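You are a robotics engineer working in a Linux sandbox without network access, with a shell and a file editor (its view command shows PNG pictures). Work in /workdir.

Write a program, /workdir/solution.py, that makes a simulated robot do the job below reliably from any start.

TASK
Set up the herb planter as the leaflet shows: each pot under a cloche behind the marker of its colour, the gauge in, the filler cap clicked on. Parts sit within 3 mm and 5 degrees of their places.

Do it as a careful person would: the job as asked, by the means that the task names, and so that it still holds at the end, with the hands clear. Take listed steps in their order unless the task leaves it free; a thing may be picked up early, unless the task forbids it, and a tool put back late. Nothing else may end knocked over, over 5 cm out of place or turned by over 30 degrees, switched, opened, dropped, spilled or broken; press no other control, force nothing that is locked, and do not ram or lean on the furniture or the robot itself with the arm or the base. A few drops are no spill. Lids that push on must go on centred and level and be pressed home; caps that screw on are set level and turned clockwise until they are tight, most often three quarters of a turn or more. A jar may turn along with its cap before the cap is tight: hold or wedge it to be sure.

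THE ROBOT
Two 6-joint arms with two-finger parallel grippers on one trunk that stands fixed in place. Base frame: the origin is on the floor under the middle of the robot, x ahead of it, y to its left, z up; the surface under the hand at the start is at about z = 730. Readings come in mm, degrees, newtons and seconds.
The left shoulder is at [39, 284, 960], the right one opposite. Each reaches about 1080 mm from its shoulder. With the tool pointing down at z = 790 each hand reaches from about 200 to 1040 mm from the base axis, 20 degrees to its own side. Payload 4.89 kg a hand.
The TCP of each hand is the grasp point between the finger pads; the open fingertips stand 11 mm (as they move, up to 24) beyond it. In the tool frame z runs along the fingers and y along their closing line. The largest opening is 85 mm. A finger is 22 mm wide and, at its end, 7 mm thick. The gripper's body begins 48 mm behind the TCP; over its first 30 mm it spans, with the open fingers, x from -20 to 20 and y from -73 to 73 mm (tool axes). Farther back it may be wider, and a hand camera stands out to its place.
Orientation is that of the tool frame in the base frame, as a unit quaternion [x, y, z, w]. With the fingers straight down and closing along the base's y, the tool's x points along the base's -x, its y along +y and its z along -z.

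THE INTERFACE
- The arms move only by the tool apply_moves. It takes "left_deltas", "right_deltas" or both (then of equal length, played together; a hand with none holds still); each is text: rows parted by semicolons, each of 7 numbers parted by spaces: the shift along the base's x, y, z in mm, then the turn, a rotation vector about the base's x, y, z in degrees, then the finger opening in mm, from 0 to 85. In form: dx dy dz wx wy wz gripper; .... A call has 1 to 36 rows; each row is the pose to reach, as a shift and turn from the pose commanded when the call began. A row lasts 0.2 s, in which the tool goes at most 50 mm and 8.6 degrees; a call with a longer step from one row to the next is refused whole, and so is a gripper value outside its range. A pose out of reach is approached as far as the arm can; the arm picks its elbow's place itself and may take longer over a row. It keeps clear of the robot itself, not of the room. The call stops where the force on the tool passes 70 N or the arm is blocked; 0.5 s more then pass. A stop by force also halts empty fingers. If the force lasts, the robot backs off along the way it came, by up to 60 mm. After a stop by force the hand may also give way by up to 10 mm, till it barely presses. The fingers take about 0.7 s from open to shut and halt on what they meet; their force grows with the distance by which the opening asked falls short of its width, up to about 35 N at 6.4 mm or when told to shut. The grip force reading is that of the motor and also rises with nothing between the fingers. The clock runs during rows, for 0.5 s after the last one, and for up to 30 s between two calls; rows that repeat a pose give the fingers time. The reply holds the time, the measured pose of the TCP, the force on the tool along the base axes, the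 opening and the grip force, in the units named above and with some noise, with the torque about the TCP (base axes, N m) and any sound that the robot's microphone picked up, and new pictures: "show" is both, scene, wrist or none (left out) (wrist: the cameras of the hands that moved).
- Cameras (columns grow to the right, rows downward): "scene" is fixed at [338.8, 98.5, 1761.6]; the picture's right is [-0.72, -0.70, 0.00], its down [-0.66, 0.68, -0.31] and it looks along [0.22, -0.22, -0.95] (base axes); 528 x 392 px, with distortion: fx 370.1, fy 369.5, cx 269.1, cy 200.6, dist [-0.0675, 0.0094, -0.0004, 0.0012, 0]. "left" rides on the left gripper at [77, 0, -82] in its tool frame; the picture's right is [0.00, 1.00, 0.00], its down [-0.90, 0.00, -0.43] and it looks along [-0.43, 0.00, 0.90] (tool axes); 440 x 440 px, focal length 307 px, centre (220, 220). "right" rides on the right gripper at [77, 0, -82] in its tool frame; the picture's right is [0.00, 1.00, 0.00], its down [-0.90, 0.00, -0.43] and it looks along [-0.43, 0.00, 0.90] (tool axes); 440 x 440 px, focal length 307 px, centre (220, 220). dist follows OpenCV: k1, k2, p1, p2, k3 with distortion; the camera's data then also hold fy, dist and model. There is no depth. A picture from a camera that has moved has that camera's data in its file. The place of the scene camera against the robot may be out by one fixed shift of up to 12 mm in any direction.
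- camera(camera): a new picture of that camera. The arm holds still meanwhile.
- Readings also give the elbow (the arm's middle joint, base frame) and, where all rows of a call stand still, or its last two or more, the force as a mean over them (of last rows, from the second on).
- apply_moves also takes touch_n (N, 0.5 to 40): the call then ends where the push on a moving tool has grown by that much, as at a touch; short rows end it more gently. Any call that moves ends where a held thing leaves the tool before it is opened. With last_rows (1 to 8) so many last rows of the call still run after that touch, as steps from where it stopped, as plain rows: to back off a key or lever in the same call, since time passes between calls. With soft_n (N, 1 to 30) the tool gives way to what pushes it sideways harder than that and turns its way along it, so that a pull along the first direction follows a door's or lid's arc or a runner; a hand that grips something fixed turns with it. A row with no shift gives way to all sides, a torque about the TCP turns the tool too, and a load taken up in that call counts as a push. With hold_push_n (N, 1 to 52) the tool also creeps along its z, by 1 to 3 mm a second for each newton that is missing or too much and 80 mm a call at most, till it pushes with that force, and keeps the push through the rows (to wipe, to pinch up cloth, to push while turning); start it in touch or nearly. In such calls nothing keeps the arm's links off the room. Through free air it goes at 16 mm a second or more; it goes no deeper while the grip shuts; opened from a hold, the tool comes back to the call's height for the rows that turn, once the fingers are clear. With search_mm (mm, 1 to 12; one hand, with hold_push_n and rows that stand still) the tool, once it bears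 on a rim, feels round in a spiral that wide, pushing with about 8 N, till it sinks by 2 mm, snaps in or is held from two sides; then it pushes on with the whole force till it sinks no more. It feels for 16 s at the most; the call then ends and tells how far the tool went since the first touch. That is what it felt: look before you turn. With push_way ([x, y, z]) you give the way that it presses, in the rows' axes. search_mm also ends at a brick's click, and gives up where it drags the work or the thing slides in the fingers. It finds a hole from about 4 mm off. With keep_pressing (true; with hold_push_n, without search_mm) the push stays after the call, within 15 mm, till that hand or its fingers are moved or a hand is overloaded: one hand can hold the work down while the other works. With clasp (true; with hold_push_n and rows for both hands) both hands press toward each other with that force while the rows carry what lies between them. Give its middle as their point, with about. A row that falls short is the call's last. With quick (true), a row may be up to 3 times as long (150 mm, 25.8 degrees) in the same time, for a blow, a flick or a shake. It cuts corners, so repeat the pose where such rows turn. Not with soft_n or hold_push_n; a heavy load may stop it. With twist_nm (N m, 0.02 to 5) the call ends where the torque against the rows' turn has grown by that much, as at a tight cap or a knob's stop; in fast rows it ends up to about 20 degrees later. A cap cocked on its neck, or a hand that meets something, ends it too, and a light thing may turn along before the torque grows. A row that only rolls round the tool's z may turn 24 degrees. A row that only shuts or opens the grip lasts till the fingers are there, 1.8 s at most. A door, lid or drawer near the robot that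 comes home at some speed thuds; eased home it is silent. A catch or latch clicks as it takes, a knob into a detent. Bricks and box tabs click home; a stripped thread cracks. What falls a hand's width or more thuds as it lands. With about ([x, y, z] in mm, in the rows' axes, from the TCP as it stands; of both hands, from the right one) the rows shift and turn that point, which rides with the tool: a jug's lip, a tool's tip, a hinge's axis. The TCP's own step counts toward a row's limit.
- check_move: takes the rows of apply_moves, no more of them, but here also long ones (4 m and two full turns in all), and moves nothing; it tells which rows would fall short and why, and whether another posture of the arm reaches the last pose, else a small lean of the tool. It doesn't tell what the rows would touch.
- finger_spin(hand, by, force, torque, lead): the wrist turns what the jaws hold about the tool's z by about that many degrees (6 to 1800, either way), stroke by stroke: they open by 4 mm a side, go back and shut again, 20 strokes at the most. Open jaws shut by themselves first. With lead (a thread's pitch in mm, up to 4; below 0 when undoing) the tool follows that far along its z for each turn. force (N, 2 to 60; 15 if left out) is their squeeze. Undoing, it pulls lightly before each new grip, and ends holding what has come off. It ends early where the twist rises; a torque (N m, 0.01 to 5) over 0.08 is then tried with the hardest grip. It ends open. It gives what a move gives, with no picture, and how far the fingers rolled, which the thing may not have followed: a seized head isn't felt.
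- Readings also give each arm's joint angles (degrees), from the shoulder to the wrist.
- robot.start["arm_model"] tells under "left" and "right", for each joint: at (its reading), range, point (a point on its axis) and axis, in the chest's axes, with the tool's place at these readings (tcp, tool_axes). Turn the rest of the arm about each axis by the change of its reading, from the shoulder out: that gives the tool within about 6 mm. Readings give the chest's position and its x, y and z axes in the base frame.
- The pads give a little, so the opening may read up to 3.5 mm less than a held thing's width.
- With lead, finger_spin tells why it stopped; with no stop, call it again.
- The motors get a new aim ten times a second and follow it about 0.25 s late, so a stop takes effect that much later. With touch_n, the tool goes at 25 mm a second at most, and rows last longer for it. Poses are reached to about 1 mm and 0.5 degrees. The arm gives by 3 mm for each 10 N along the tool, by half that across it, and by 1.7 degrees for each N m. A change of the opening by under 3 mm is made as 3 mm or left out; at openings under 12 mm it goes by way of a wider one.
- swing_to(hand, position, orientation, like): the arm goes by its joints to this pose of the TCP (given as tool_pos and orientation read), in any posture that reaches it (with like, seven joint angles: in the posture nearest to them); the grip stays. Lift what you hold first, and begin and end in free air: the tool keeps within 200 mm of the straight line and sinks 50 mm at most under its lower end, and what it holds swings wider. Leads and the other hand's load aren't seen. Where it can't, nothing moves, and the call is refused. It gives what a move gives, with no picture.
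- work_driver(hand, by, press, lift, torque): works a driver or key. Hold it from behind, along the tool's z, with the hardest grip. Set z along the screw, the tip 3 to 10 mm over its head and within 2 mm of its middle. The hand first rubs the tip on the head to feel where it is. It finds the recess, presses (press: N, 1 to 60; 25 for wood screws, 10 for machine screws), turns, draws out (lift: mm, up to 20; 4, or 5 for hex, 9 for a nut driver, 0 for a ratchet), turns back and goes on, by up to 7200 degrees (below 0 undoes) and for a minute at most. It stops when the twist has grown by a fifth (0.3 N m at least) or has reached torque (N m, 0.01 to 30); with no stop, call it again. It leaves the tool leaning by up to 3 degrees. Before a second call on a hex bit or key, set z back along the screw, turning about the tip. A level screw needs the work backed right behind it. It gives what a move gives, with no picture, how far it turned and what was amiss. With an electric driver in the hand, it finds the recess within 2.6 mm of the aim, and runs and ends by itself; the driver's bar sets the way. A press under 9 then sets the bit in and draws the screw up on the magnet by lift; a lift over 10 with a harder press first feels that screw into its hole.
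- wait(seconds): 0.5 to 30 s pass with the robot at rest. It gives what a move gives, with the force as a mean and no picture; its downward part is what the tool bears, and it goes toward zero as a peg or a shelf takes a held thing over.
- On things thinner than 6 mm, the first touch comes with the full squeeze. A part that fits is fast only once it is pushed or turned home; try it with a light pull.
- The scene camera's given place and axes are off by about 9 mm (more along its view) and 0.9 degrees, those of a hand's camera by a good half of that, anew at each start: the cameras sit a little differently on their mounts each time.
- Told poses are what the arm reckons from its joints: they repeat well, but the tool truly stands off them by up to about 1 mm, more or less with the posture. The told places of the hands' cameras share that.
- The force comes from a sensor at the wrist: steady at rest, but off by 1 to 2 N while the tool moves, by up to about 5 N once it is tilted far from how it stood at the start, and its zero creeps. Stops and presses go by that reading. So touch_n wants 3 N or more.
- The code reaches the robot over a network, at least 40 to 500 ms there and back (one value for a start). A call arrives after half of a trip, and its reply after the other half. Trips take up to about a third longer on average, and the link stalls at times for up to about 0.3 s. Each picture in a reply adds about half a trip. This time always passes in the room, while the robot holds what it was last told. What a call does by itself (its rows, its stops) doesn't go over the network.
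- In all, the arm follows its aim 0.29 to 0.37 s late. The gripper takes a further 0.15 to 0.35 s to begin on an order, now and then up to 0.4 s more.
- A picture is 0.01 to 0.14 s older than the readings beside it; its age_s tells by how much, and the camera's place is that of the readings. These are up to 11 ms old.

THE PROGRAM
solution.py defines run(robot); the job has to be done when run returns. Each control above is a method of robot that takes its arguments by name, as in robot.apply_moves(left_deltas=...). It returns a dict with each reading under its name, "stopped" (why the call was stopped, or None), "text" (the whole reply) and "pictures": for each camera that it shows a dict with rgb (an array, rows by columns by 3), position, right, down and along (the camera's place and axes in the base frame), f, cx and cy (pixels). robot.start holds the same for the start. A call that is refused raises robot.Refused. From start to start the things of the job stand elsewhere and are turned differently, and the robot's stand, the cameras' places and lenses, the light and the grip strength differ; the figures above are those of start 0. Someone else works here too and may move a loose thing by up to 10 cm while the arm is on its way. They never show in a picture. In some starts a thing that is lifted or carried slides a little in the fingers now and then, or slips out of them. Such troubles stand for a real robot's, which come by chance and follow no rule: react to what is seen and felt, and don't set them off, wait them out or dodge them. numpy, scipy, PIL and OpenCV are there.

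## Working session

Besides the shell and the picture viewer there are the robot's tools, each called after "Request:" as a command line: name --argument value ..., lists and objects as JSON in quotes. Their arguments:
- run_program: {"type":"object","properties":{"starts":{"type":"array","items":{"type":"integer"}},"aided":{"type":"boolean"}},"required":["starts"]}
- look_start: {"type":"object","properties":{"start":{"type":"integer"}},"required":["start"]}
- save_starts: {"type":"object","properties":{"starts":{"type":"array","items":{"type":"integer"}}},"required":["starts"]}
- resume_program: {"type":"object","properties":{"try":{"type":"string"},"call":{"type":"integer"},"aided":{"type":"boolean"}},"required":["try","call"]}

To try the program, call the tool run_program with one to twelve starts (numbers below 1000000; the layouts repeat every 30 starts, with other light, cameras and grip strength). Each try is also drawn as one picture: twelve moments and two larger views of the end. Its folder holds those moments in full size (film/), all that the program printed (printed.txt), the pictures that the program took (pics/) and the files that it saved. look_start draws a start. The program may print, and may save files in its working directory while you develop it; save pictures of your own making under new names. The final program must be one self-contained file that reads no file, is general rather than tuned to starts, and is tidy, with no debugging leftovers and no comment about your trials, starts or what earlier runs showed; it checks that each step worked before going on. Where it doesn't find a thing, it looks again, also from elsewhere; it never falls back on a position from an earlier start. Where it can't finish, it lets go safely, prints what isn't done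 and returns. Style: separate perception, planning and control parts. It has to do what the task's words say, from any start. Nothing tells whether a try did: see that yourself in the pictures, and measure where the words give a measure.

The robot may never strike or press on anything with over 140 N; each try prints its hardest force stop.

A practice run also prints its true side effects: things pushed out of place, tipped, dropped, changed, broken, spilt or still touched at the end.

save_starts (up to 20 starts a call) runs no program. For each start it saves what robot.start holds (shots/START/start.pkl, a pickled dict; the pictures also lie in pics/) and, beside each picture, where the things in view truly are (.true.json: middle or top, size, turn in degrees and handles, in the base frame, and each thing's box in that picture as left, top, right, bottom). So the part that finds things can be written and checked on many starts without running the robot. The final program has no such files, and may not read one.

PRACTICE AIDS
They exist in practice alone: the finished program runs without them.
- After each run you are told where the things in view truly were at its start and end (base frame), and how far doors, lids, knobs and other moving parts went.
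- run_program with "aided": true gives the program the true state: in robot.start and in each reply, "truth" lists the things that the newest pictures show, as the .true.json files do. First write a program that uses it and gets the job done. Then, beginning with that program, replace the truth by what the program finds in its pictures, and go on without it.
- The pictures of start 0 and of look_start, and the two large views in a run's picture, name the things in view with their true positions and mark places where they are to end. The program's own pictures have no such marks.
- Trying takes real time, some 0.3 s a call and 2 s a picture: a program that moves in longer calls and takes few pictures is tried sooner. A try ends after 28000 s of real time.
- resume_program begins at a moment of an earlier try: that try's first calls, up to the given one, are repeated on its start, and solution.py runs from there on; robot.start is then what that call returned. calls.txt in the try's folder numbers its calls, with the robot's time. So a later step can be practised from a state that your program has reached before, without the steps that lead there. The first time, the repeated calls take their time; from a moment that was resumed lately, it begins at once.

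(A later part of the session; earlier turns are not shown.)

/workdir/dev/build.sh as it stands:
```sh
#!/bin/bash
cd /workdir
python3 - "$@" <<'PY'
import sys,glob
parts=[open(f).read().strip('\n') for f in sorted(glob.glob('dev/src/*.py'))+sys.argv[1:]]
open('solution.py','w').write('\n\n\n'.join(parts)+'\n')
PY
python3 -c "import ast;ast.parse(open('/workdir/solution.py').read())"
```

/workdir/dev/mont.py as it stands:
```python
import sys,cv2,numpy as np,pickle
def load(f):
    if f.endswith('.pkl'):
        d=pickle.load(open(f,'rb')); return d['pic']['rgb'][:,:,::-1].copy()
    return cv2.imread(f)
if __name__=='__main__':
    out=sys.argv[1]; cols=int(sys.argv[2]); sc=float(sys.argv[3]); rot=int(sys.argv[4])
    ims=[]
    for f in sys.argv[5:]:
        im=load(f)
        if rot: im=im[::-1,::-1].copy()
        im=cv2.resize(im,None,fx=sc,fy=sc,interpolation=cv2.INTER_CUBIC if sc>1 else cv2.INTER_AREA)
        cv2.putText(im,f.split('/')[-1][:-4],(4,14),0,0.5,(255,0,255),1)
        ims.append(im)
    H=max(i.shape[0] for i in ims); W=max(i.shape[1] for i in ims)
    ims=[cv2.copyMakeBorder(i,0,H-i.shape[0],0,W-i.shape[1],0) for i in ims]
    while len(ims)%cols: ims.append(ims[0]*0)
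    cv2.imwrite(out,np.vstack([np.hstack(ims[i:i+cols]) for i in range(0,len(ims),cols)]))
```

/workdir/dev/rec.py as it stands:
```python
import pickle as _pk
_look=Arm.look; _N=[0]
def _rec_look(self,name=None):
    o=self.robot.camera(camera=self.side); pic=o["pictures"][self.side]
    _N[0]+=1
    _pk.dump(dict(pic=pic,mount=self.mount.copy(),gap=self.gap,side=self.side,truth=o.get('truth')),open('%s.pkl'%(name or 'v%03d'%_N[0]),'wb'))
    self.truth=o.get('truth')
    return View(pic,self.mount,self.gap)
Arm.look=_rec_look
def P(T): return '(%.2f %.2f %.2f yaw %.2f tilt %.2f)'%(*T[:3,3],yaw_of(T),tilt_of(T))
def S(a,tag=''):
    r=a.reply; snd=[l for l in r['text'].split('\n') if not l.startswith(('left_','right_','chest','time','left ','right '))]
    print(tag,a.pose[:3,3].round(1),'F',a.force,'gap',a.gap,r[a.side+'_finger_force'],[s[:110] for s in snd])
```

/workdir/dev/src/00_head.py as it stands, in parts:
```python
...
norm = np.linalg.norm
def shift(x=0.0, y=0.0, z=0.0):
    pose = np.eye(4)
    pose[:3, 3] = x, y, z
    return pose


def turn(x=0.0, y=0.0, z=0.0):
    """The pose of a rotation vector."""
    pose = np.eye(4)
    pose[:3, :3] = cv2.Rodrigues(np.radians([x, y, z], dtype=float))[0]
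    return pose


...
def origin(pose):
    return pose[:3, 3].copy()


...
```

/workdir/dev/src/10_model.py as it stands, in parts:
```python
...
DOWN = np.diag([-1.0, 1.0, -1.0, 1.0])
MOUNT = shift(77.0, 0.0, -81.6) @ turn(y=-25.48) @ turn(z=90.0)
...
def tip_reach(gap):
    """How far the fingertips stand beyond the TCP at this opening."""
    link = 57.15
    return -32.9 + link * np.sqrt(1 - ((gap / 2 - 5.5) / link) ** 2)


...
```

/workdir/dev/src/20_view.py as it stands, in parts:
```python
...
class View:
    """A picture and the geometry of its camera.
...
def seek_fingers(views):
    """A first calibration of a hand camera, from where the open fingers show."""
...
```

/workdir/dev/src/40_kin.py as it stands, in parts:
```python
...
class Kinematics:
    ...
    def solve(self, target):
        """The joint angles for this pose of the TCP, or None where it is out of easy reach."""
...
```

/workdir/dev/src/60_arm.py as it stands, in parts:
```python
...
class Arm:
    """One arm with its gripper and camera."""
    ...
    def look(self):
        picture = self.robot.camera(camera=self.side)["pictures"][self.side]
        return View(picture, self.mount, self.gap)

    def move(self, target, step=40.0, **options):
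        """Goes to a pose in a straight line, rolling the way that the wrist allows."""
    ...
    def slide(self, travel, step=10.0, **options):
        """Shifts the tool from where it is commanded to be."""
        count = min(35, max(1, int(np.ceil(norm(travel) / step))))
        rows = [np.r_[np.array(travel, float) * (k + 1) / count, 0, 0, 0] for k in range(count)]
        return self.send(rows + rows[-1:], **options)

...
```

Request:
resume_program --try "008_start0" --call 116 --aided true

```text
start 0: the program ran to its end; ended at 249 s after 42 calls; force stops 0; side effects: none; picture: runs/010_start0/film.png
truly, at the start (base frame, mm): planter trough middle [624.0, -266.0, 759.0], turned -151.0 degrees; planter deck middle [645.0, 0.0, 753.0], turned 0.0 degrees; red basil pot middle [739.0, -476.0, 768.0], turned -42.0 degrees; red basil marker middle [573.0, 122.0, 759.0], turned 0.0 degrees; cloche middle [550.0, -605.0, 778.0], turned -90.0 degrees; yellow chives pot middle [550.0, -495.0, 768.0], turned -90.0 degrees; yellow chives marker middle [618.0, 122.0, 759.0], turned 0.0 degrees; cloche middle [645.0, -605.0, 778.0], turned -90.0 degrees; blue parsley pot middle [645.0, -495.0, 768.0], turned -90.0 degrees; blue parsley marker middle [528.0, 122.0, 759.0], turned 0.0 degrees; cloche middle [740.0, -605.0, 778.0], turned -90.0 degrees; water gauge middle [685.0, 122.0, 783.0], turned -90.0 degrees; filler cap middle [755.0, 122.0, 748.0], turned -90.0 degrees; planter deck board middle [645.0, 50.0, 750.0], turned -90.0 degrees; leaflet middle [910.0, -250.0, 863.0], turned -90.0 degrees; herb pot board middle [645.0, -550.0, 735.0], turned -90.0 degrees
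truly, at the end (base frame, mm): planter trough middle [375.0, -51.0, 759.0], turned -90.0 degrees; planter deck middle [375.0, -52.0, 794.0], turned -90.0 degrees; red basil pot middle [739.0, -476.0, 768.0], turned -42.0 degrees; cloche middle [550.0, -605.0, 778.0], turned -90.0 degrees; yellow chives pot middle [550.0, -495.0, 768.0], turned -90.0 degrees; cloche middle [645.0, -605.0, 778.0], turned -90.0 degrees; blue parsley pot middle [645.0, -495.0, 768.0], turned -90.0 degrees; blue parsley marker middle [528.0, 122.0, 759.0], turned 0.0 degrees; cloche middle [740.0, -605.0, 778.0], turned -90.0 degrees; water gauge middle [686.0, 122.0, 784.0], turned -90.0 degrees; filler cap middle [397.0, -169.0, 801.0], turned -91.0 degrees; herb pot board middle [645.0, -550.0, 735.0], turned -90.0 degrees; planter deck board middle [645.0, 50.0, 750.0], turned -90.0 degrees
up 1.0 [ 0.4  0.2 -0.7] 
up 2.5 [ 0.2  0.4 -1.9] 
up 3.2 [-0.2  0.5 -1.7] 
up 4.6 [ 0.  -0.4 -2. ] 
up 5.6 [ 0.3 -0.3 -1.9] 
up 7.3 [ 0.4  0.4 -1.7] 
up 8.0 [ 0.3  0.1 -1.7] 
up 9.5 [ 0.2  0.  -1.5] 
up 10.4 [ 0.1  0.7 -2.1] 
up 12.4 [ 0.   0.3 -1.9] 
up 12.9 [ 0.1  0.2 -2.3] 
up 14.5 [ 0.4 -0.2 -2. ] 
up 15.0 [ 0.3  0.1 -2.1] 
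up 16.7 [ 0.3  0.2 -2.5] 
up 17.8 [ 0.1  0.4 -2.2] 
up 19.3 [ 0.2  0.5 -2.6] 
[([397.0, -169.0, 820.0], -90.0, 1, [811.0, 829.0])]
dn 17.9 [-0.4  0.6 -1.8] 
dn 16.3 [-0.6  0.6 -1.5] 
dn 16.0 [ 0.   0.8 -1.6] 
dn 14.1 [-0.1  0.2 -1.6] 
dn 12.8 [ 0.4 -0.1 -1.7] 
dn 12.1 [ 0.2  0.1 -1.6] 
dn 10.5 [ 0.2  0.2 -1.6] 
dn 9.2 [ 0.5  0.6 -1.9] 
dn 8.4 [ 0.6  0.6 -1.8] 
dn 7.0 [ 0.2  0.5 -1.7] 
dn 5.4 [-0.1  0.2 -1.8] 
dn 5.1 [-0.2  0.5 -1.4] 
dn 4.4 [-0.1  2.1  0. ] 
dn 2.6 [ 0.3  0.2 -0.7] 
dn 1.4 [ 0.4 -0.2 -0.5] 
dn 0.2 [ 0.7 -0.2  0.5] 
dn -0.1 [0.5 0.1 2.9] 
dn -0.1 [-0.2  0.8  5.1] 
dn -0.1 [-0.2  1.3  7.3] 
[([397.0, -168.0, 801.0], -90.0, 0, [792.0, 809.0])]
```

View /tmp/a.png

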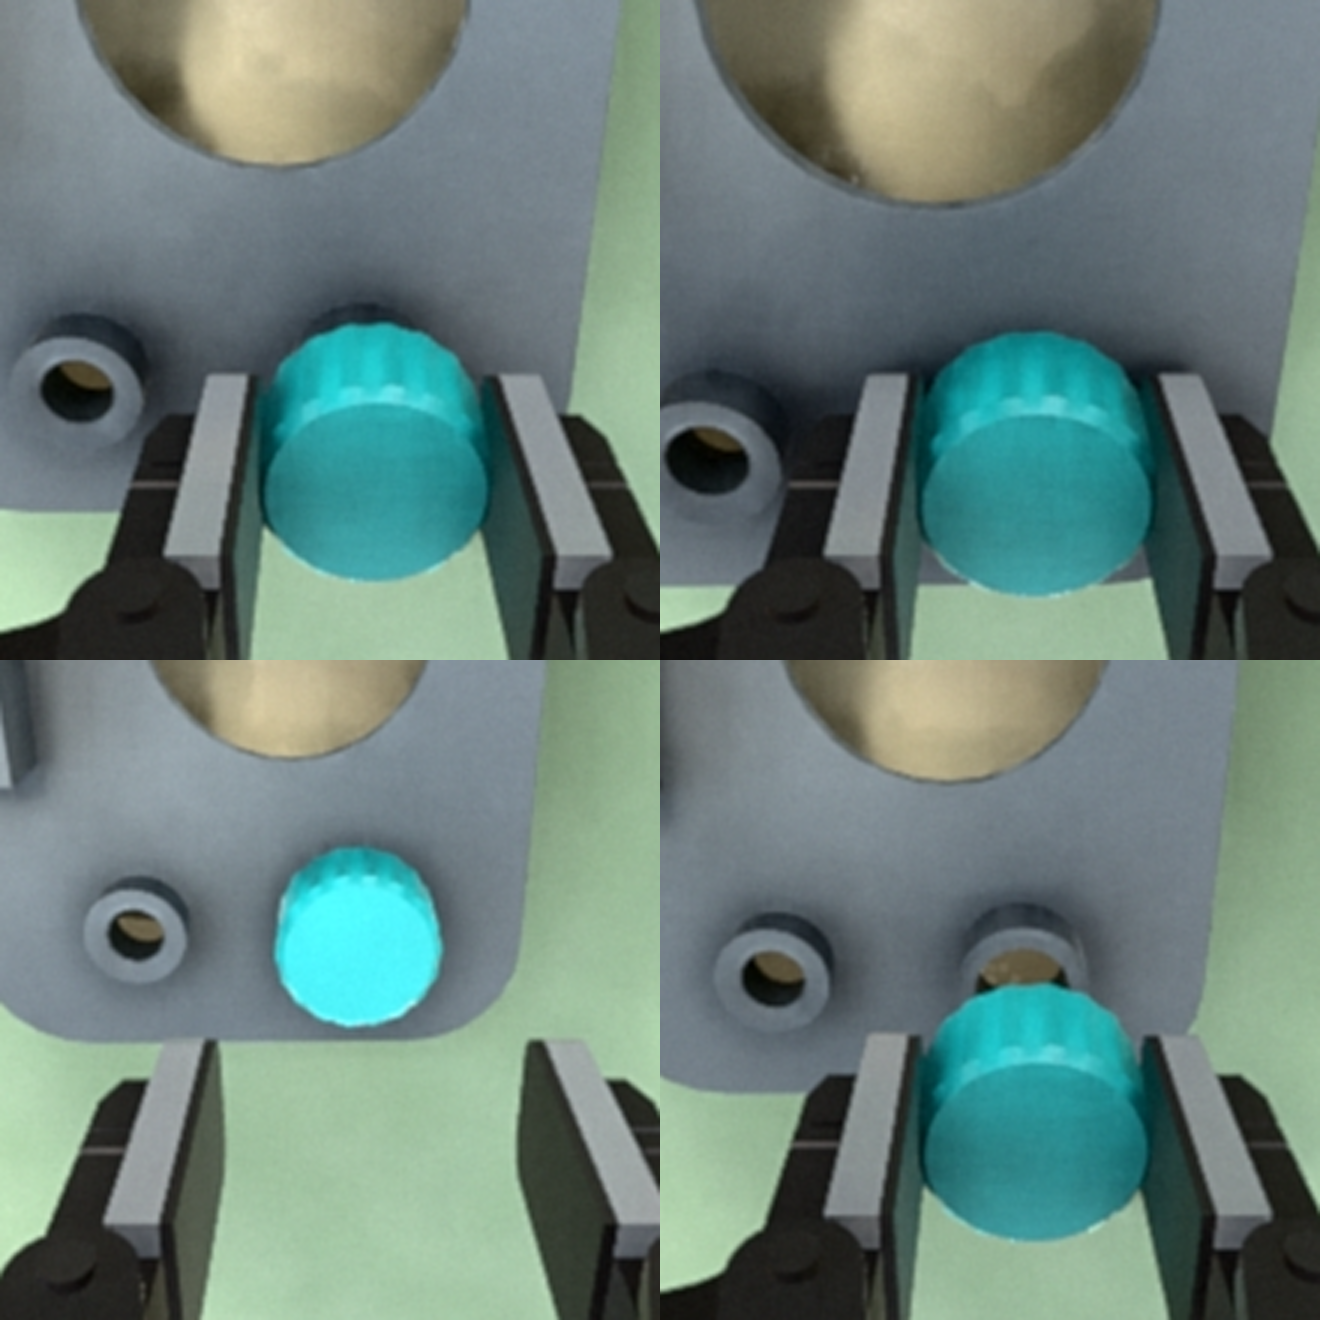

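```bash
cd /workdir; python3 - <<'E'
import pickle
for n in ['v001','v002']:
    d=pickle.load(open('runs/010_start0/%s.pkl'%n,'rb'))
    for t in d['truth']: print(n,t)
E
python3 dev/mont.py /tmp/a.png 2 1 0 runs/010_start0/v001.pkl runs/010_start0/v002.pkl
```

```text
v001 {'name': 'planter trough', 'centre': [375.0, -51.0, 759.0], 'size': [290.0, 110.0, 58.0], 'yaw': -90.0, 'tilt': 0, 'foot_top_z': [730.0, 788.0]}
v001 {'name': 'planter deck', 'centre': [375.0, -52.0, 812.0], 'size': [290.0, 110.0, 27.0], 'yaw': -90.0, 'tilt': 1, 'foot_top_z': [797.0, 828.0]}
v001 {'name': 'red basil pot', 'centre': [739.0, -476.0, 768.0], 'size': [56.0, 56.0, 56.0], 'yaw': -42.0, 'tilt': 0, 'foot_top_z': [740.0, 796.0]}
v001 {'name': 'cloche', 'centre': [550.0, -605.0, 778.0], 'size': [65.0, 65.0, 76.0], 'yaw': -90.0, 'tilt': 0, 'foot_top_z': [740.0, 816.0]}
v001 {'name': 'yellow chives pot', 'centre': [550.0, -495.0, 768.0], 'size': [56.0, 56.0, 56.0], 'yaw': -90.0, 'tilt': 0, 'foot_top_z': [740.0, 796.0]}
v001 {'name': 'cloche', 'centre': [645.0, -605.0, 778.0], 'size': [65.0, 65.0, 76.0], 'yaw': -90.0, 'tilt': 0, 'foot_top_z': [740.0, 816.0]}
v001 {'name': 'blue parsley pot', 'centre': [645.0, -495.0, 768.0], 'size': [56.0, 56.0, 56.0], 'yaw': -90.0, 'tilt': 0, 'foot_top_z': [740.0, 796.0]}
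v001 {'name': 'blue parsley marker', 'centre': [528.0, 122.0, 759.0], 'size': [34.0, 3.0, 37.0], 'yaw': 0.0, 'tilt': 0, 'foot_top_z': [741.0, 778.0]}
v001 {'name': 'cloche', 'centre': [740.0, -605.0, 778.0], 'size': [65.0, 65.0, 76.0], 'yaw': -90.0, 'tilt': 0, 'foot_top_z': [740.0, 816.0]}
v001 {'name': 'water gauge', 'centre': [686.0, 122.0, 784.0], 'size': [18.0, 18.0, 87.0], 'yaw': -90.0, 'tilt': 1, 'foot_top_z': [740.0, 827.0]}
v001 {'name': 'filler cap', 'centre': [397.0, -169.0, 820.0], 'size': [30.0, 30.0, 17.0], 'yaw': -90.0, 'tilt': 1, 'foot_top_z': [811.0, 829.0]}
v001 {'name': 'herb pot board', 'centre': [645.0, -550.0, 735.0], 'size': [240.0, 300.0, 10.0], 'yaw': -90.0, 'tilt': 0, 'foot_top_z': [730.0, 740.0]}
v001 {'name': 'planter deck board', 'centre': [645.0, 50.0, 750.0], 'size': [240.0, 300.0, 40.0], 'yaw': -90.0, 'tilt': 0, 'foot_top_z': [730.0, 770.0]}
v002 {'name': 'planter trough', 'centre': [375.0, -51.0, 759.0], 'size': [290.0, 110.0, 58.0], 'yaw': -90.0, 'tilt': 0, 'foot_top_z': [730.0, 788.0]}
v002 {'name': 'planter deck', 'centre': [375.0, -51.0, 794.0], 'size': [290.0, 110.0, 27.0], 'yaw': -90.0, 'tilt': 0, 'foot_top_z': [781.0, 808.0]}
v002 {'name': 'red basil pot', 'centre': [739.0, -476.0, 768.0], 'size': [56.0, 56.0, 56.0], 'yaw': -42.0, 'tilt': 0, 'foot_top_z': [740.0, 796.0]}
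v002 {'name': 'cloche', 'centre': [550.0, -605.0, 778.0], 'size': [65.0, 65.0, 76.0], 'yaw': -90.0, 'tilt': 0, 'foot_top_z': [740.0, 816.0]}
v002 {'name': 'yellow chives pot', 'centre': [550.0, -495.0, 768.0], 'size': [56.0, 56.0, 56.0], 'yaw': -90.0, 'tilt': 0, 'foot_top_z': [740.0, 796.0]}
v002 {'name': 'cloche', 'centre': [645.0, -605.0, 778.0], 'size': [65.0, 65.0, 76.0], 'yaw': -90.0, 'tilt': 0, 'foot_top_z': [740.0, 816.0]}
v002 {'name': 'blue parsley pot', 'centre': [645.0, -495.0, 768.0], 'size': [56.0, 56.0, 56.0], 'yaw': -90.0, 'tilt': 0, 'foot_top_z': [740.0, 796.0]}
v002 {'name': 'blue parsley marker', 'centre': [528.0, 122.0, 759.0], 'size': [34.0, 3.0, 37.0], 'yaw': 0.0, 'tilt': 0, 'foot_top_z': [741.0, 778.0]}
v002 {'name': 'cloche', 'centre': [740.0, -605.0, 778.0], 'size': [65.0, 65.0, 76.0], 'yaw': -90.0, 'tilt': 0, 'foot_top_z': [740.0, 816.0]}
v002 {'name': 'water gauge', 'centre': [686.0, 122.0, 784.0], 'size': [18.0, 18.0, 87.0], 'yaw': -90.0, 'tilt': 1, 'foot_top_z': [740.0, 827.0]}
v002 {'name': 'filler cap', 'centre': [397.0, -168.0, 801.0], 'size': [30.0, 30.0, 17.0], 'yaw': -90.0, 'tilt': 0, 'foot_top_z': [792.0, 809.0]}
v002 {'name': 'herb pot board', 'centre': [645.0, -550.0, 735.0], 'size': [240.0, 300.0, 10.0], 'yaw': -90.0, 'tilt': 0, 'foot_top_z': [730.0, 740.0]}
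v002 {'name': 'planter deck board', 'centre': [645.0, 50.0, 750.0], 'size': [240.0, 300.0, 40.0], 'yaw': -90.0, 'tilt': 0, 'foot_top_z': [730.0, 770.0]}
```

View /tmp/a.png

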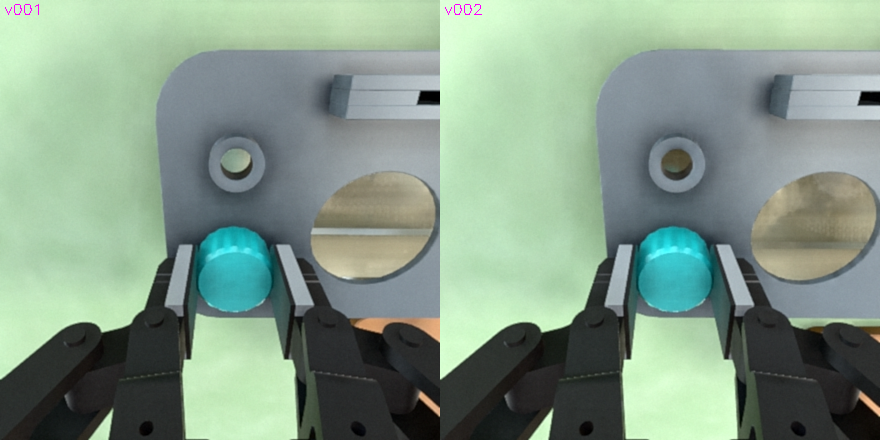

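```bash
cd /workdir
cat > dev/exp3.py <<'E'
def run(robot):
    L=Arm(robot,'left'); known=set(L.reply)|{'left_mean force'}; L.opening=0
    def log(tag):
        extra={k:v for k,v in L.reply.items() if k not in known}
        print(tag,round(L.pose[2,3]-(791.87+4+tip_reach(30)),1),L.force.round(1),extra or '')
    log('at')
    for k in range(22):
        L.slide((0,0,-1)); log('dn')
        if L.force[2]>20: break
    print(L.reply['text'][-300:])
    o=robot.wait(seconds=0.5); print(o['text'])
E
dev/build.sh dev/rec.py dev/exp3.py
```

```text
(no output)
```

Request:
resume_program --try "008_start0" --call 92

```text
start 0: the program ran to its end; ended at 193 s after 23 calls; force stops 0; side effects: pl cap is still touched; picture: runs/011_start0/film.png
truly, at the start (base frame, mm): planter trough middle [624.0, -266.0, 759.0], turned -151.0 degrees; planter deck middle [645.0, 0.0, 753.0], turned 0.0 degrees; red basil pot middle [739.0, -476.0, 768.0], turned -42.0 degrees; red basil marker middle [573.0, 122.0, 759.0], turned 0.0 degrees; cloche middle [550.0, -605.0, 778.0], turned -90.0 degrees; yellow chives pot middle [550.0, -495.0, 768.0], turned -90.0 degrees; yellow chives marker middle [618.0, 122.0, 759.0], turned 0.0 degrees; cloche middle [645.0, -605.0, 778.0], turned -90.0 degrees; blue parsley pot middle [645.0, -495.0, 768.0], turned -90.0 degrees; blue parsley marker middle [528.0, 122.0, 759.0], turned 0.0 degrees; cloche middle [740.0, -605.0, 778.0], turned -90.0 degrees; water gauge middle [685.0, 122.0, 783.0], turned -90.0 degrees; filler cap middle [755.0, 122.0, 748.0], turned -90.0 degrees; planter deck board middle [645.0, 50.0, 750.0], turned -90.0 degrees; leaflet middle [910.0, -250.0, 863.0], turned -90.0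 degrees; herb pot board middle [645.0, -550.0, 735.0], turned -90.0 degrees
truly, at the end (base frame, mm): planter trough middle [375.0, -51.0, 759.0], turned -90.0 degrees; planter deck middle [375.0, -51.0, 794.0], turned -90.0 degrees; red basil pot middle [739.0, -476.0, 768.0], turned -42.0 degrees; cloche middle [550.0, -605.0, 778.0], turned -90.0 degrees; yellow chives pot middle [550.0, -495.0, 768.0], turned -90.0 degrees; cloche middle [645.0, -605.0, 778.0], turned -90.0 degrees; blue parsley pot middle [645.0, -495.0, 768.0], turned -90.0 degrees; blue parsley marker middle [528.0, 122.0, 759.0], turned 0.0 degrees; cloche middle [740.0, -605.0, 778.0], turned -90.0 degrees; water gauge middle [686.0, 122.0, 784.0], turned -90.0 degrees; herb pot board middle [645.0, -550.0, 735.0], turned -90.0 degrees; planter deck board middle [645.0, 50.0, 750.0], turned -90.0 degrees
at 15.3 [ 0.  -0.3 -0.1] 
dn 14.1 [ 0.1 -0.3 -0.1] 
dn 13.3 [-0.1 -0.2  0. ] 
dn 12.2 [-0.6  0.4  0.3] 
dn 11.1 [-0.1  0.2  0.1] 
dn 10.3 [-0.3 -0.1  0.5] 
dn 9.1 [ 0.4 -0.2  0.4] 
dn 8.2 [0.  0.1 0.3] 
dn 7.3 [0.1 0.5 0.5] 
dn 6.0 [-0.4  0.3  0.2] 
dn 5.0 [0.2 0.5 0. ] 
dn 4.0 [0.6 0.  0. ] 
dn 3.1 [ 0.5  0.6 -0.1] 
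dn 1.9 [0.1 0.4 0. ] 
dn 1.3 [0.7 0.3 1.2] 
dn 1.2 [0.8 0.7 2.7] 
dn 1.2 [0.  0.8 4.5] 
dn 1.2 [-0.4  1.6  7. ] 
dn 1.1 [1.  0.3 8.8] 
dn 1.1 [-1.5  0.7 11.1] 
dn 1.0 [ 0.   0.9 13.2] 
dn 0.1 [-2.3  4.  13.8] {'heard': 'snap'}
dn 0.1 [-2.   3.9 16.1] 
ght_finger_force: 0.0
right_joint angles: [-37.6, -10.7, 0.0, 120.9, 109.9, 89.7, -37.9]
right_elbow: [2.1, -365.9, 1378.2]
left joints allow a turn about the tool's z of: [130.0, -210.0]
chest position: [-0.2, 0.2, 960.0]
chest axes: [[1.0, 0.0, 0.0003], [0.0, 1.0, -0.0002], [-0.0003, 0.0002, 1.0]]
time: 192.5
left_tool_pos: [397.4, -168.1, 819.4]
left_orientation: [0.708, 0.706, 0.0, 0.003]
left_contact_force: [-1.9, 3.7, 15.9]
left_mean force: [-2.02, 4.0, 16.09]
left_torque: [0.06, 0.14, 0.02]
left_finger_gap: 30.0
left_finger_force: 35.0
left_joint angles: [48.8, 36.7, 0.0, 91.0, 128.0, 90.1, -41.4]
left_elbow: [222.0, 224.0, 1301.0]
right_tool_pos: [449.7, -549.2, 1000.4]
right_orientation: [-0.003, 1.0, 0.004, 0.0]
right_contact_force: [0.6, 0.0, 0.6]
right_mean force: [0.39, -0.02, 0.57]
right_torque: [-0.02, 0.11, -0.01]
right_finger_gap: 84.8
right_finger_force: 0.0
right_joint angles: [-37.6, -10.7, 0.0, 120.9, 109.9, 89.7, -37.9]
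right_elbow: [2.1, -365.9, 1378.2]
chest position: [-0.2, 0.2, 960.0]
chest axes: [[1.0, 0.0, 0.0003], [0.0, 1.0, -0.0002], [-0.0003, 0.0002, 1.0]]
```

```bash
cd /workdir
cat > dev/exp4.py <<'E'
def run(robot):
    L,R=Arm(robot,'left'),Arm(robot,'right')
    for a in (L,R): seek_fingers([View(robot.start['pictures'][a.side],a.mount,a.gap)])
    park={L:shift(420,550,1020)@DOWN,R:shift(420,-600,1020)@DOWN}
    R.move(park[R])
    k=0
    for a,pts in ((L,[(350,-30),(660,-30),(680,230),(350,230)]),(R,[(350,-590),(680,-590),(680,-320),(350,-320)])):
        for p in pts:
            T=shift(*p,1070)@DOWN
            s=a.move(T); a.look('s%d'%k); k+=1
            if s or norm(origin(a.pose)-origin(T))>3 or a.kinematics.solve(T) is None: print('short',p,s,P(a.pose))
        if a is L: a.move(park[a])
    leaf=[t for t in robot.start['truth'] if t['name']=='leaflet']
    if leaf:
        c=np.array(leaf[0]['centre']); panel=np.array([c[0]-50,c[1]-100,775])
        for k,(d,pitch) in enumerate(((300,-15),(260,-25))):
            T=turn(y=pitch)@DOWN; cam=T@MOUNT; aim=(cam@turn(x=8))[:3,2]
            T[:3,3]=panel-d*aim-origin(cam)
            R.move(T); R.look('leaf%d'%k)
E
dev/build.sh dev/rec.py dev/exp4.py
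```

```text
(no output)
```

Request:
run_program --starts '[101,103,109,111,116,119,122,125]' --aided true

```text
start 101: the program ran to its end; ended at 38 s after 18 calls; force stops 0; side effects: none; picture: runs/012_start101/film.png
truly, at the start (base frame, mm): planter trough middle [817.0, -245.0, 759.0], turned -90.0 degrees; planter deck middle [845.0, 0.0, 753.0], turned 0.0 degrees; red basil pot middle [932.0, -507.0, 768.0], turned 92.0 degrees; red basil marker middle [773.0, 122.0, 759.0], turned 0.0 degrees; cloche middle [750.0, -605.0, 778.0], turned -90.0 degrees; yellow chives pot middle [750.0, -495.0, 768.0], turned -90.0 degrees; yellow chives marker middle [818.0, 122.0, 759.0], turned 0.0 degrees; cloche middle [845.0, -605.0, 778.0], turned -90.0 degrees; blue parsley pot middle [845.0, -495.0, 768.0], turned -90.0 degrees; blue parsley marker middle [728.0, 122.0, 759.0], turned 0.0 degrees; cloche middle [940.0, -605.0, 778.0], turned -90.0 degrees; water gauge middle [885.0, 122.0, 783.0], turned -90.0 degrees; filler cap middle [973.0, 104.0, 748.0], turned -137.0 degrees
truly, at the end (base frame, mm): planter trough middle [817.0, -245.0, 759.0], turned -90.0 degrees; planter deck middle [845.0, 0.0, 753.0], turned 0.0 degrees; red basil pot middle [932.0, -507.0, 768.0], turned 92.0 degrees; red basil marker middle [773.0, 122.0, 759.0], turned 0.0 degrees; cloche middle [750.0, -605.0, 778.0], turned -90.0 degrees; yellow chives pot middle [750.0, -495.0, 768.0], turned -90.0 degrees; yellow chives marker middle [818.0, 122.0, 759.0], turned 0.0 degrees; cloche middle [845.0, -605.0, 778.0], turned -90.0 degrees; blue parsley pot middle [845.0, -495.0, 768.0], turned -90.0 degrees; blue parsley marker middle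 [728.0, 122.0, 759.0], turned 0.0 degrees; cloche middle [940.0, -605.0, 778.0], turned -90.0 degrees; water gauge middle [885.0, 122.0, 783.0], turned -90.0 degrees; filler cap middle [973.0, 104.0, 748.0], turned -137.0 degrees

start 103: the program ran to its end; ended at 34 s after 18 calls; force stops 0; side effects: none; picture: runs/012_start103/film.png
truly, at the start (base frame, mm): planter trough middle [758.0, -251.0, 759.0], turned 69.0 degrees; planter deck middle [846.0, 7.0, 753.0], turned 1.0 degrees; red basil pot middle [940.0, -495.0, 768.0], turned -90.0 degrees; red basil marker middle [771.0, 128.0, 759.0], turned 1.0 degrees; cloche middle [750.0, -605.0, 778.0], turned -90.0 degrees; yellow chives pot middle [750.0, -495.0, 768.0], turned -90.0 degrees; yellow chives marker middle [816.0, 128.0, 759.0], turned 1.0 degrees; cloche middle [834.0, -596.0, 778.0], turned -9.0 degrees; blue parsley pot middle [838.0, -479.0, 768.0], turned -91.0 degrees; blue parsley marker middle [726.0, 127.0, 759.0], turned 1.0 degrees; cloche middle [940.0, -605.0, 778.0], turned -90.0 degrees; water gauge middle [883.0, 130.0, 783.0], turned -89.0 degrees; filler cap middle [953.0, 131.0, 748.0], turned -89.0 degrees; planter deck board middle [845.0, 57.0, 750.0], turned -89.0 degrees
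truly, at the end (base frame, mm): planter trough middle [758.0, -251.0, 759.0], turned 69.0 degrees; planter deck middle [846.0, 7.0, 753.0], turned 1.0 degrees; red basil pot middle [940.0, -495.0, 768.0], turned -90.0 degrees; red basil marker middle [771.0, 128.0, 759.0], turned 1.0 degrees; cloche middle [750.0, -605.0, 778.0], turned -90.0 degrees; yellow chives pot middle [750.0, -495.0, 768.0], turned -90.0 degrees; yellow chives marker middle [816.0, 128.0, 759.0], turned 1.0 degrees; cloche middle [834.0, -596.0, 778.0], turned -9.0 degrees; blue parsley pot middle [838.0, -479.0, 768.0], turned -91.0 degrees; blue parsley marker middle [726.0, 127.0, 759.0], turned 1.0 degrees; cloche middle [940.0, -605.0, 778.0], turned -90.0 degrees; water gauge middle [883.0, 130.0, 783.0], turned -89.0 degrees; filler cap middle [953.0, 131.0, 748.0], turned -89.0 degrees

start 109: the program ran to its end; ended at 31 s after 18 calls; force stops 0; side effects: none; picture: runs/012_start109/film.png
truly, at the start (base frame, mm): planter trough middle [832.0, -283.0, 759.0], turned -18.0 degrees; planter deck middle [845.0, -50.0, 753.0], turned 0.0 degrees; red basil pot middle [935.0, -545.0, 768.0], turned -88.0 degrees; red basil marker middle [773.0, 72.0, 759.0], turned 0.0 degrees; cloche middle [748.0, -660.0, 778.0], turned -88.0 degrees; yellow chives pot middle [752.0, -532.0, 768.0], turned 20.0 degrees; yellow chives marker middle [818.0, 72.0, 759.0], turned 0.0 degrees; cloche middle [843.0, -658.0, 778.0], turned -88.0 degrees; blue parsley pot middle [840.0, -548.0, 768.0], turned -88.0 degrees; blue parsley marker middle [728.0, 72.0, 759.0], turned 0.0 degrees; cloche middle [938.0, -655.0, 778.0], turned -88.0 degrees; water gauge middle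 [885.0, 72.0, 783.0], turned -90.0 degrees; filler cap middle [955.0, 72.0, 748.0], turned -90.0 degrees; herb pot board middle [841.0, -603.0, 735.0], turned -88.0 degrees
truly, at the end (base frame, mm): planter trough middle [832.0, -283.0, 759.0], turned -18.0 degrees; planter deck middle [845.0, -50.0, 753.0], turned 0.0 degrees; red basil pot middle [935.0, -545.0, 768.0], turned -88.0 degrees; red basil marker middle [773.0, 72.0, 759.0], turned 0.0 degrees; cloche middle [748.0, -660.0, 778.0], turned -88.0 degrees; yellow chives pot middle [752.0, -532.0, 768.0], turned 20.0 degrees; yellow chives marker middle [818.0, 72.0, 759.0], turned 0.0 degrees; cloche middle [843.0, -658.0, 778.0], turned -88.0 degrees; blue parsley pot middle [840.0, -548.0, 768.0], turned -88.0 degrees; blue parsley marker middle [728.0, 72.0, 759.0], turned 0.0 degrees; cloche middle [938.0, -655.0, 778.0], turned -88.0 degrees; water gauge middle [885.0, 72.0, 783.0], turned -90.0 degrees; filler cap middle [955.0, 72.0, 748.0], turned -90.0 degrees

start 111: the program ran to its end; ended at 34 s after 18 calls; force stops 0; side effects: none; picture: runs/012_start111/film.png
truly, at the start (base frame, mm): planter trough middle [706.0, -181.0, 759.0], turned 3.0 degrees; planter deck middle [745.0, 65.0, 753.0], turned -32.0 degrees; red basil pot middle [890.0, -395.0, 768.0], turned -90.0 degrees; red basil marker middle [720.0, 222.0, 759.0], turned 1.0 degrees; cloche middle [700.0, -505.0, 778.0], turned -90.0 degrees; yellow chives pot middle [700.0, -395.0, 768.0], turned -90.0 degrees; yellow chives marker middle [765.0, 222.0, 759.0], turned 1.0 degrees; cloche middle [795.0, -505.0, 778.0], turned -90.0 degrees; blue parsley pot middle [787.0, -406.0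, 768.0], turned 34.0 degrees; blue parsley marker middle [675.0, 221.0, 759.0], turned 1.0 degrees; cloche middle [890.0, -505.0, 778.0], turned -90.0 degrees; water gauge middle [832.0, 223.0, 783.0], turned -89.0 degrees; filler cap middle [883.0, 227.0, 748.0], turned -85.0 degrees; planter deck board middle [793.0, 150.0, 750.0], turned -89.0 degrees; herb pot board middle [795.0, -450.0, 735.0], turned -90.0 degrees
truly, at the end (base frame, mm): planter trough middle [706.0, -181.0, 759.0], turned 3.0 degrees; planter deck middle [745.0, 65.0, 753.0], turned -32.0 degrees; red basil pot middle [890.0, -395.0, 768.0], turned -90.0 degrees; red basil marker middle [720.0, 222.0, 759.0], turned 1.0 degrees; cloche middle [700.0, -505.0, 778.0], turned -90.0 degrees; yellow chives pot middle [700.0, -395.0, 768.0], turned -90.0 degrees; cloche middle [795.0, -505.0, 778.0], turned -90.0 degrees; blue parsley pot middle [787.0, -406.0, 768.0], turned 34.0 degrees; blue parsley marker middle [675.0, 221.0, 759.0], turned 1.0 degrees; cloche middle [890.0, -505.0, 778.0], turned -90.0 degrees; water gauge middle [832.0, 223.0, 783.0], turned -89.0 degrees; filler cap middle [883.0, 227.0, 748.0], turned -85.0 degrees

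start 116: the program ran to its end; ended at 35 s after 18 calls; force stops 0; side effects: none; picture: runs/012_start116/film.png
truly, at the start (base frame, mm): planter trough middle [786.0, -178.0, 759.0], turned -176.0 degrees; planter deck middle [815.0, 22.0, 753.0], turned 169.0 degrees; red basil pot middle [918.0, -445.0, 768.0], turned 167.0 degrees; red basil marker middle [771.0, 150.0, 759.0], turned -1.0 degrees; cloche middle [751.0, -559.0, 778.0], turned -89.0 degrees; yellow chives pot middle [748.0, -449.0, 768.0], turned -89.0 degrees; yellow chives marker middle [816.0, 149.0, 759.0], turned -1.0 degrees; cloche middle [846.0, -557.0, 778.0], turned -89.0 degrees; blue parsley pot middle [843.0, -447.0, 768.0], turned -89.0 degrees; blue parsley marker middle [726.0, 150.0, 759.0], turned -1.0 degrees; cloche middle [941.0, -555.0, 778.0], turned -89.0 degrees; water gauge middle [883.0, 148.0, 783.0], turned -91.0 degrees; filler cap middle [973.0, 143.0, 748.0], turned 164.0 degrees
truly, at the end (base frame, mm): planter trough middle [786.0, -178.0, 759.0], turned -176.0 degrees; planter deck middle [815.0, 22.0, 753.0], turned 169.0 degrees; red basil pot middle [918.0, -445.0, 768.0], turned 167.0 degrees; red basil marker middle [771.0, 150.0, 759.0], turned -1.0 degrees; cloche middle [751.0, -559.0, 778.0], turned -89.0 degrees; yellow chives pot middle [748.0, -449.0, 768.0], turned -89.0 degrees; yellow chives marker middle [816.0, 149.0, 759.0], turned -1.0 degrees; cloche middle [846.0, -557.0, 778.0], turned -89.0 degrees; blue parsley pot middle [843.0, -447.0, 768.0], turned -89.0 degrees; blue parsley marker middle [726.0, 150.0, 759.0], turned -1.0 degrees; cloche middle [941.0, -555.0, 778.0], turned -89.0 degrees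; water gauge middle [883.0, 148.0, 783.0], turned -91.0 degrees; filler cap middle [973.0, 143.0, 748.0], turned 164.0 degrees

start 119: the program ran to its end; ended at 35 s after 18 calls; force stops 0; side effects: none; picture: runs/012_start119/film.png
truly, at the start (base frame, mm): planter trough middle [617.0, -211.0, 759.0], turned -166.0 degrees; planter deck middle [695.0, 0.0, 753.0], turned 0.0 degrees; red basil pot middle [790.0, -495.0, 768.0], turned -90.0 degrees; red basil marker middle [623.0, 122.0, 759.0], turned 0.0 degrees; cloche middle [600.0, -605.0, 778.0], turned -90.0 degrees; yellow chives pot middle [600.0, -495.0, 768.0], turned -90.0 degrees; yellow chives marker middle [668.0, 122.0, 759.0], turned 0.0 degrees; blue parsley pot middle [703.0, -479.0, 768.0], turned 7.0 degrees; blue parsley marker middle [578.0, 122.0, 759.0], turned 0.0 degrees; cloche middle [790.0, -605.0, 778.0], turned -90.0 degrees; water gauge middle [735.0, 122.0, 783.0], turned -90.0 degrees; filler cap middle [805.0, 122.0, 748.0], turned -90.0 degrees; planter deck board middle [695.0, 50.0, 750.0], turned -90.0 degrees
truly, at the end (base frame, mm): planter trough middle [617.0, -211.0, 759.0], turned -166.0 degrees; planter deck middle [695.0, 0.0, 753.0], turned 0.0 degrees; red basil pot middle [790.0, -495.0, 768.0], turned -90.0 degrees; red basil marker middle [623.0, 122.0, 759.0], turned 0.0 degrees; cloche middle [600.0, -605.0, 778.0], turned -90.0 degrees; yellow chives pot middle [600.0, -495.0, 768.0], turned -90.0 degrees; yellow chives marker middle [668.0, 122.0, 759.0], turned 0.0 degrees; cloche middle [695.0, -605.0, 778.0], turned -90.0 degrees; blue parsley pot middle [703.0, -479.0, 768.0], turned 7.0 degrees; blue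 parsley marker middle [578.0, 122.0, 759.0], turned 0.0 degrees; cloche middle [790.0, -605.0, 778.0], turned -90.0 degrees; water gauge middle [735.0, 122.0, 783.0], turned -90.0 degrees; filler cap middle [805.0, 122.0, 748.0], turned -90.0 degrees

start 122: the program ran to its end; ended at 37 s after 18 calls; force stops 0; side effects: none; picture: runs/012_start122/film.png
truly, at the start (base frame, mm): planter trough middle [764.0, -174.0, 759.0], turned -175.0 degrees; planter deck middle [744.0, 53.0, 753.0], turned -6.0 degrees; red basil pot middle [890.0, -445.0, 768.0], turned -90.0 degrees; red basil marker middle [720.0, 186.0, 759.0], turned -2.0 degrees; cloche middle [690.0, -557.0, 778.0], turned -18.0 degrees; yellow chives pot middle [700.0, -445.0, 768.0], turned -90.0 degrees; yellow chives marker middle [765.0, 185.0, 759.0], turned -2.0 degrees; cloche middle [782.0, -553.0, 778.0], turned -90.0 degrees; blue parsley pot middle [788.0, -430.0, 768.0], turned 144.0 degrees; blue parsley marker middle [675.0, 188.0, 759.0], turned -2.0 degrees; cloche middle [890.0, -555.0, 778.0], turned -90.0 degrees; water gauge middle [832.0, 182.0, 783.0], turned -92.0 degrees; filler cap middle [902.0, 179.0, 748.0], turned -92.0 degrees; planter deck board middle [789.0, 112.0, 750.0], turned -92.0 degrees
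truly, at the end (base frame, mm): planter trough middle [764.0, -174.0, 759.0], turned -175.0 degrees; planter deck middle [744.0, 53.0, 753.0], turned -6.0 degrees; red basil pot middle [890.0, -445.0, 768.0], turned -90.0 degrees; red basil marker middle [720.0, 186.0, 759.0], turned -2.0 degrees; cloche middle [690.0, -557.0, 778.0], turned -18.0 degrees; yellow chives pot middle [700.0, -445.0, 768.0], turned -90.0 degrees; yellow chives marker middle [765.0, 185.0, 759.0], turned -2.0 degrees; cloche middle [782.0, -553.0, 778.0], turned -90.0 degrees; blue parsley pot middle [788.0, -430.0, 768.0], turned 144.0 degrees; blue parsley marker middle [675.0, 188.0, 759.0], turned -2.0 degrees; cloche middle [890.0, -555.0, 778.0], turned -90.0 degrees; water gauge middle [832.0, 182.0, 783.0], turned -92.0 degrees; filler cap middle [902.0, 179.0, 748.0], turned -92.0 degrees

start 125: the program ran to its end; ended at 38 s after 22 calls; force stops 0; side effects: none; picture: runs/012_start125/film.png
truly, at the start (base frame, mm): planter trough middle [609.0, -209.0, 759.0], turned 177.0 degrees; planter deck middle [695.0, 103.0, 753.0], turned 0.0 degrees; red basil pot middle [786.0, -402.0, 768.0], turned -92.0 degrees; red basil marker middle [624.0, 226.0, 759.0], turned 0.0 degrees; cloche middle [593.0, -506.0, 778.0], turned -92.0 degrees; yellow chives pot middle [596.0, -396.0, 768.0], turned -92.0 degrees; yellow chives marker middle [669.0, 225.0, 759.0], turned 0.0 degrees; cloche middle [688.0, -509.0, 778.0], turned -92.0 degrees; blue parsley pot middle [691.0, -399.0, 768.0], turned -92.0 degrees; blue parsley marker middle [579.0, 226.0, 759.0], turned 0.0 degrees; cloche middle [802.0, -510.0, 778.0], turned -38.0 degrees; water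 gauge middle [736.0, 225.0, 783.0], turned -90.0 degrees; filler cap middle [795.0, 232.0, 748.0], turned 147.0 degrees; planter deck board middle [696.0, 153.0, 750.0], turned -90.0 degrees; leaflet middle [960.0, -150.0, 863.0], turned -90.0 degrees; herb pot board middle [690.0, -454.0, 735.0], turned -92.0 degrees
truly, at the end (base frame, mm): planter trough middle [609.0, -209.0, 759.0], turned 177.0 degrees; planter deck middle [695.0, 103.0, 753.0], turned 0.0 degrees; red basil pot middle [786.0, -402.0, 768.0], turned -92.0 degrees; red basil marker middle [624.0, 226.0, 759.0], turned 0.0 degrees; cloche middle [593.0, -506.0, 778.0], turned -92.0 degrees; yellow chives pot middle [596.0, -396.0, 768.0], turned -92.0 degrees; yellow chives marker middle [669.0, 225.0, 759.0], turned 0.0 degrees; cloche middle [688.0, -509.0, 778.0], turned -92.0 degrees; blue parsley pot middle [691.0, -399.0, 768.0], turned -92.0 degrees; blue parsley marker middle [579.0, 226.0, 759.0], turned 0.0 degrees; cloche middle [802.0, -510.0, 778.0], turned -38.0 degrees; water gauge middle [736.0, 225.0, 783.0], turned -90.0 degrees; filler cap middle [795.0, 232.0, 748.0], turned 147.0 degrees; leaflet middle [960.0, -150.0, 863.0], turned -90.0 degrees; herb pot board middle [690.0, -454.0, 735.0], turned -92.0 degrees
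```

```bash
cd /workdir; r=runs/012_start111; python3 dev/mont.py /tmp/a.png 4 0.85 1 $r/s{2,1,6,5,3,0,7,4}.pkl runs/012_start125/leaf{0,1}.pkl runs/012_start116/s{1,6}.pkl
```

```text
(no output)
```

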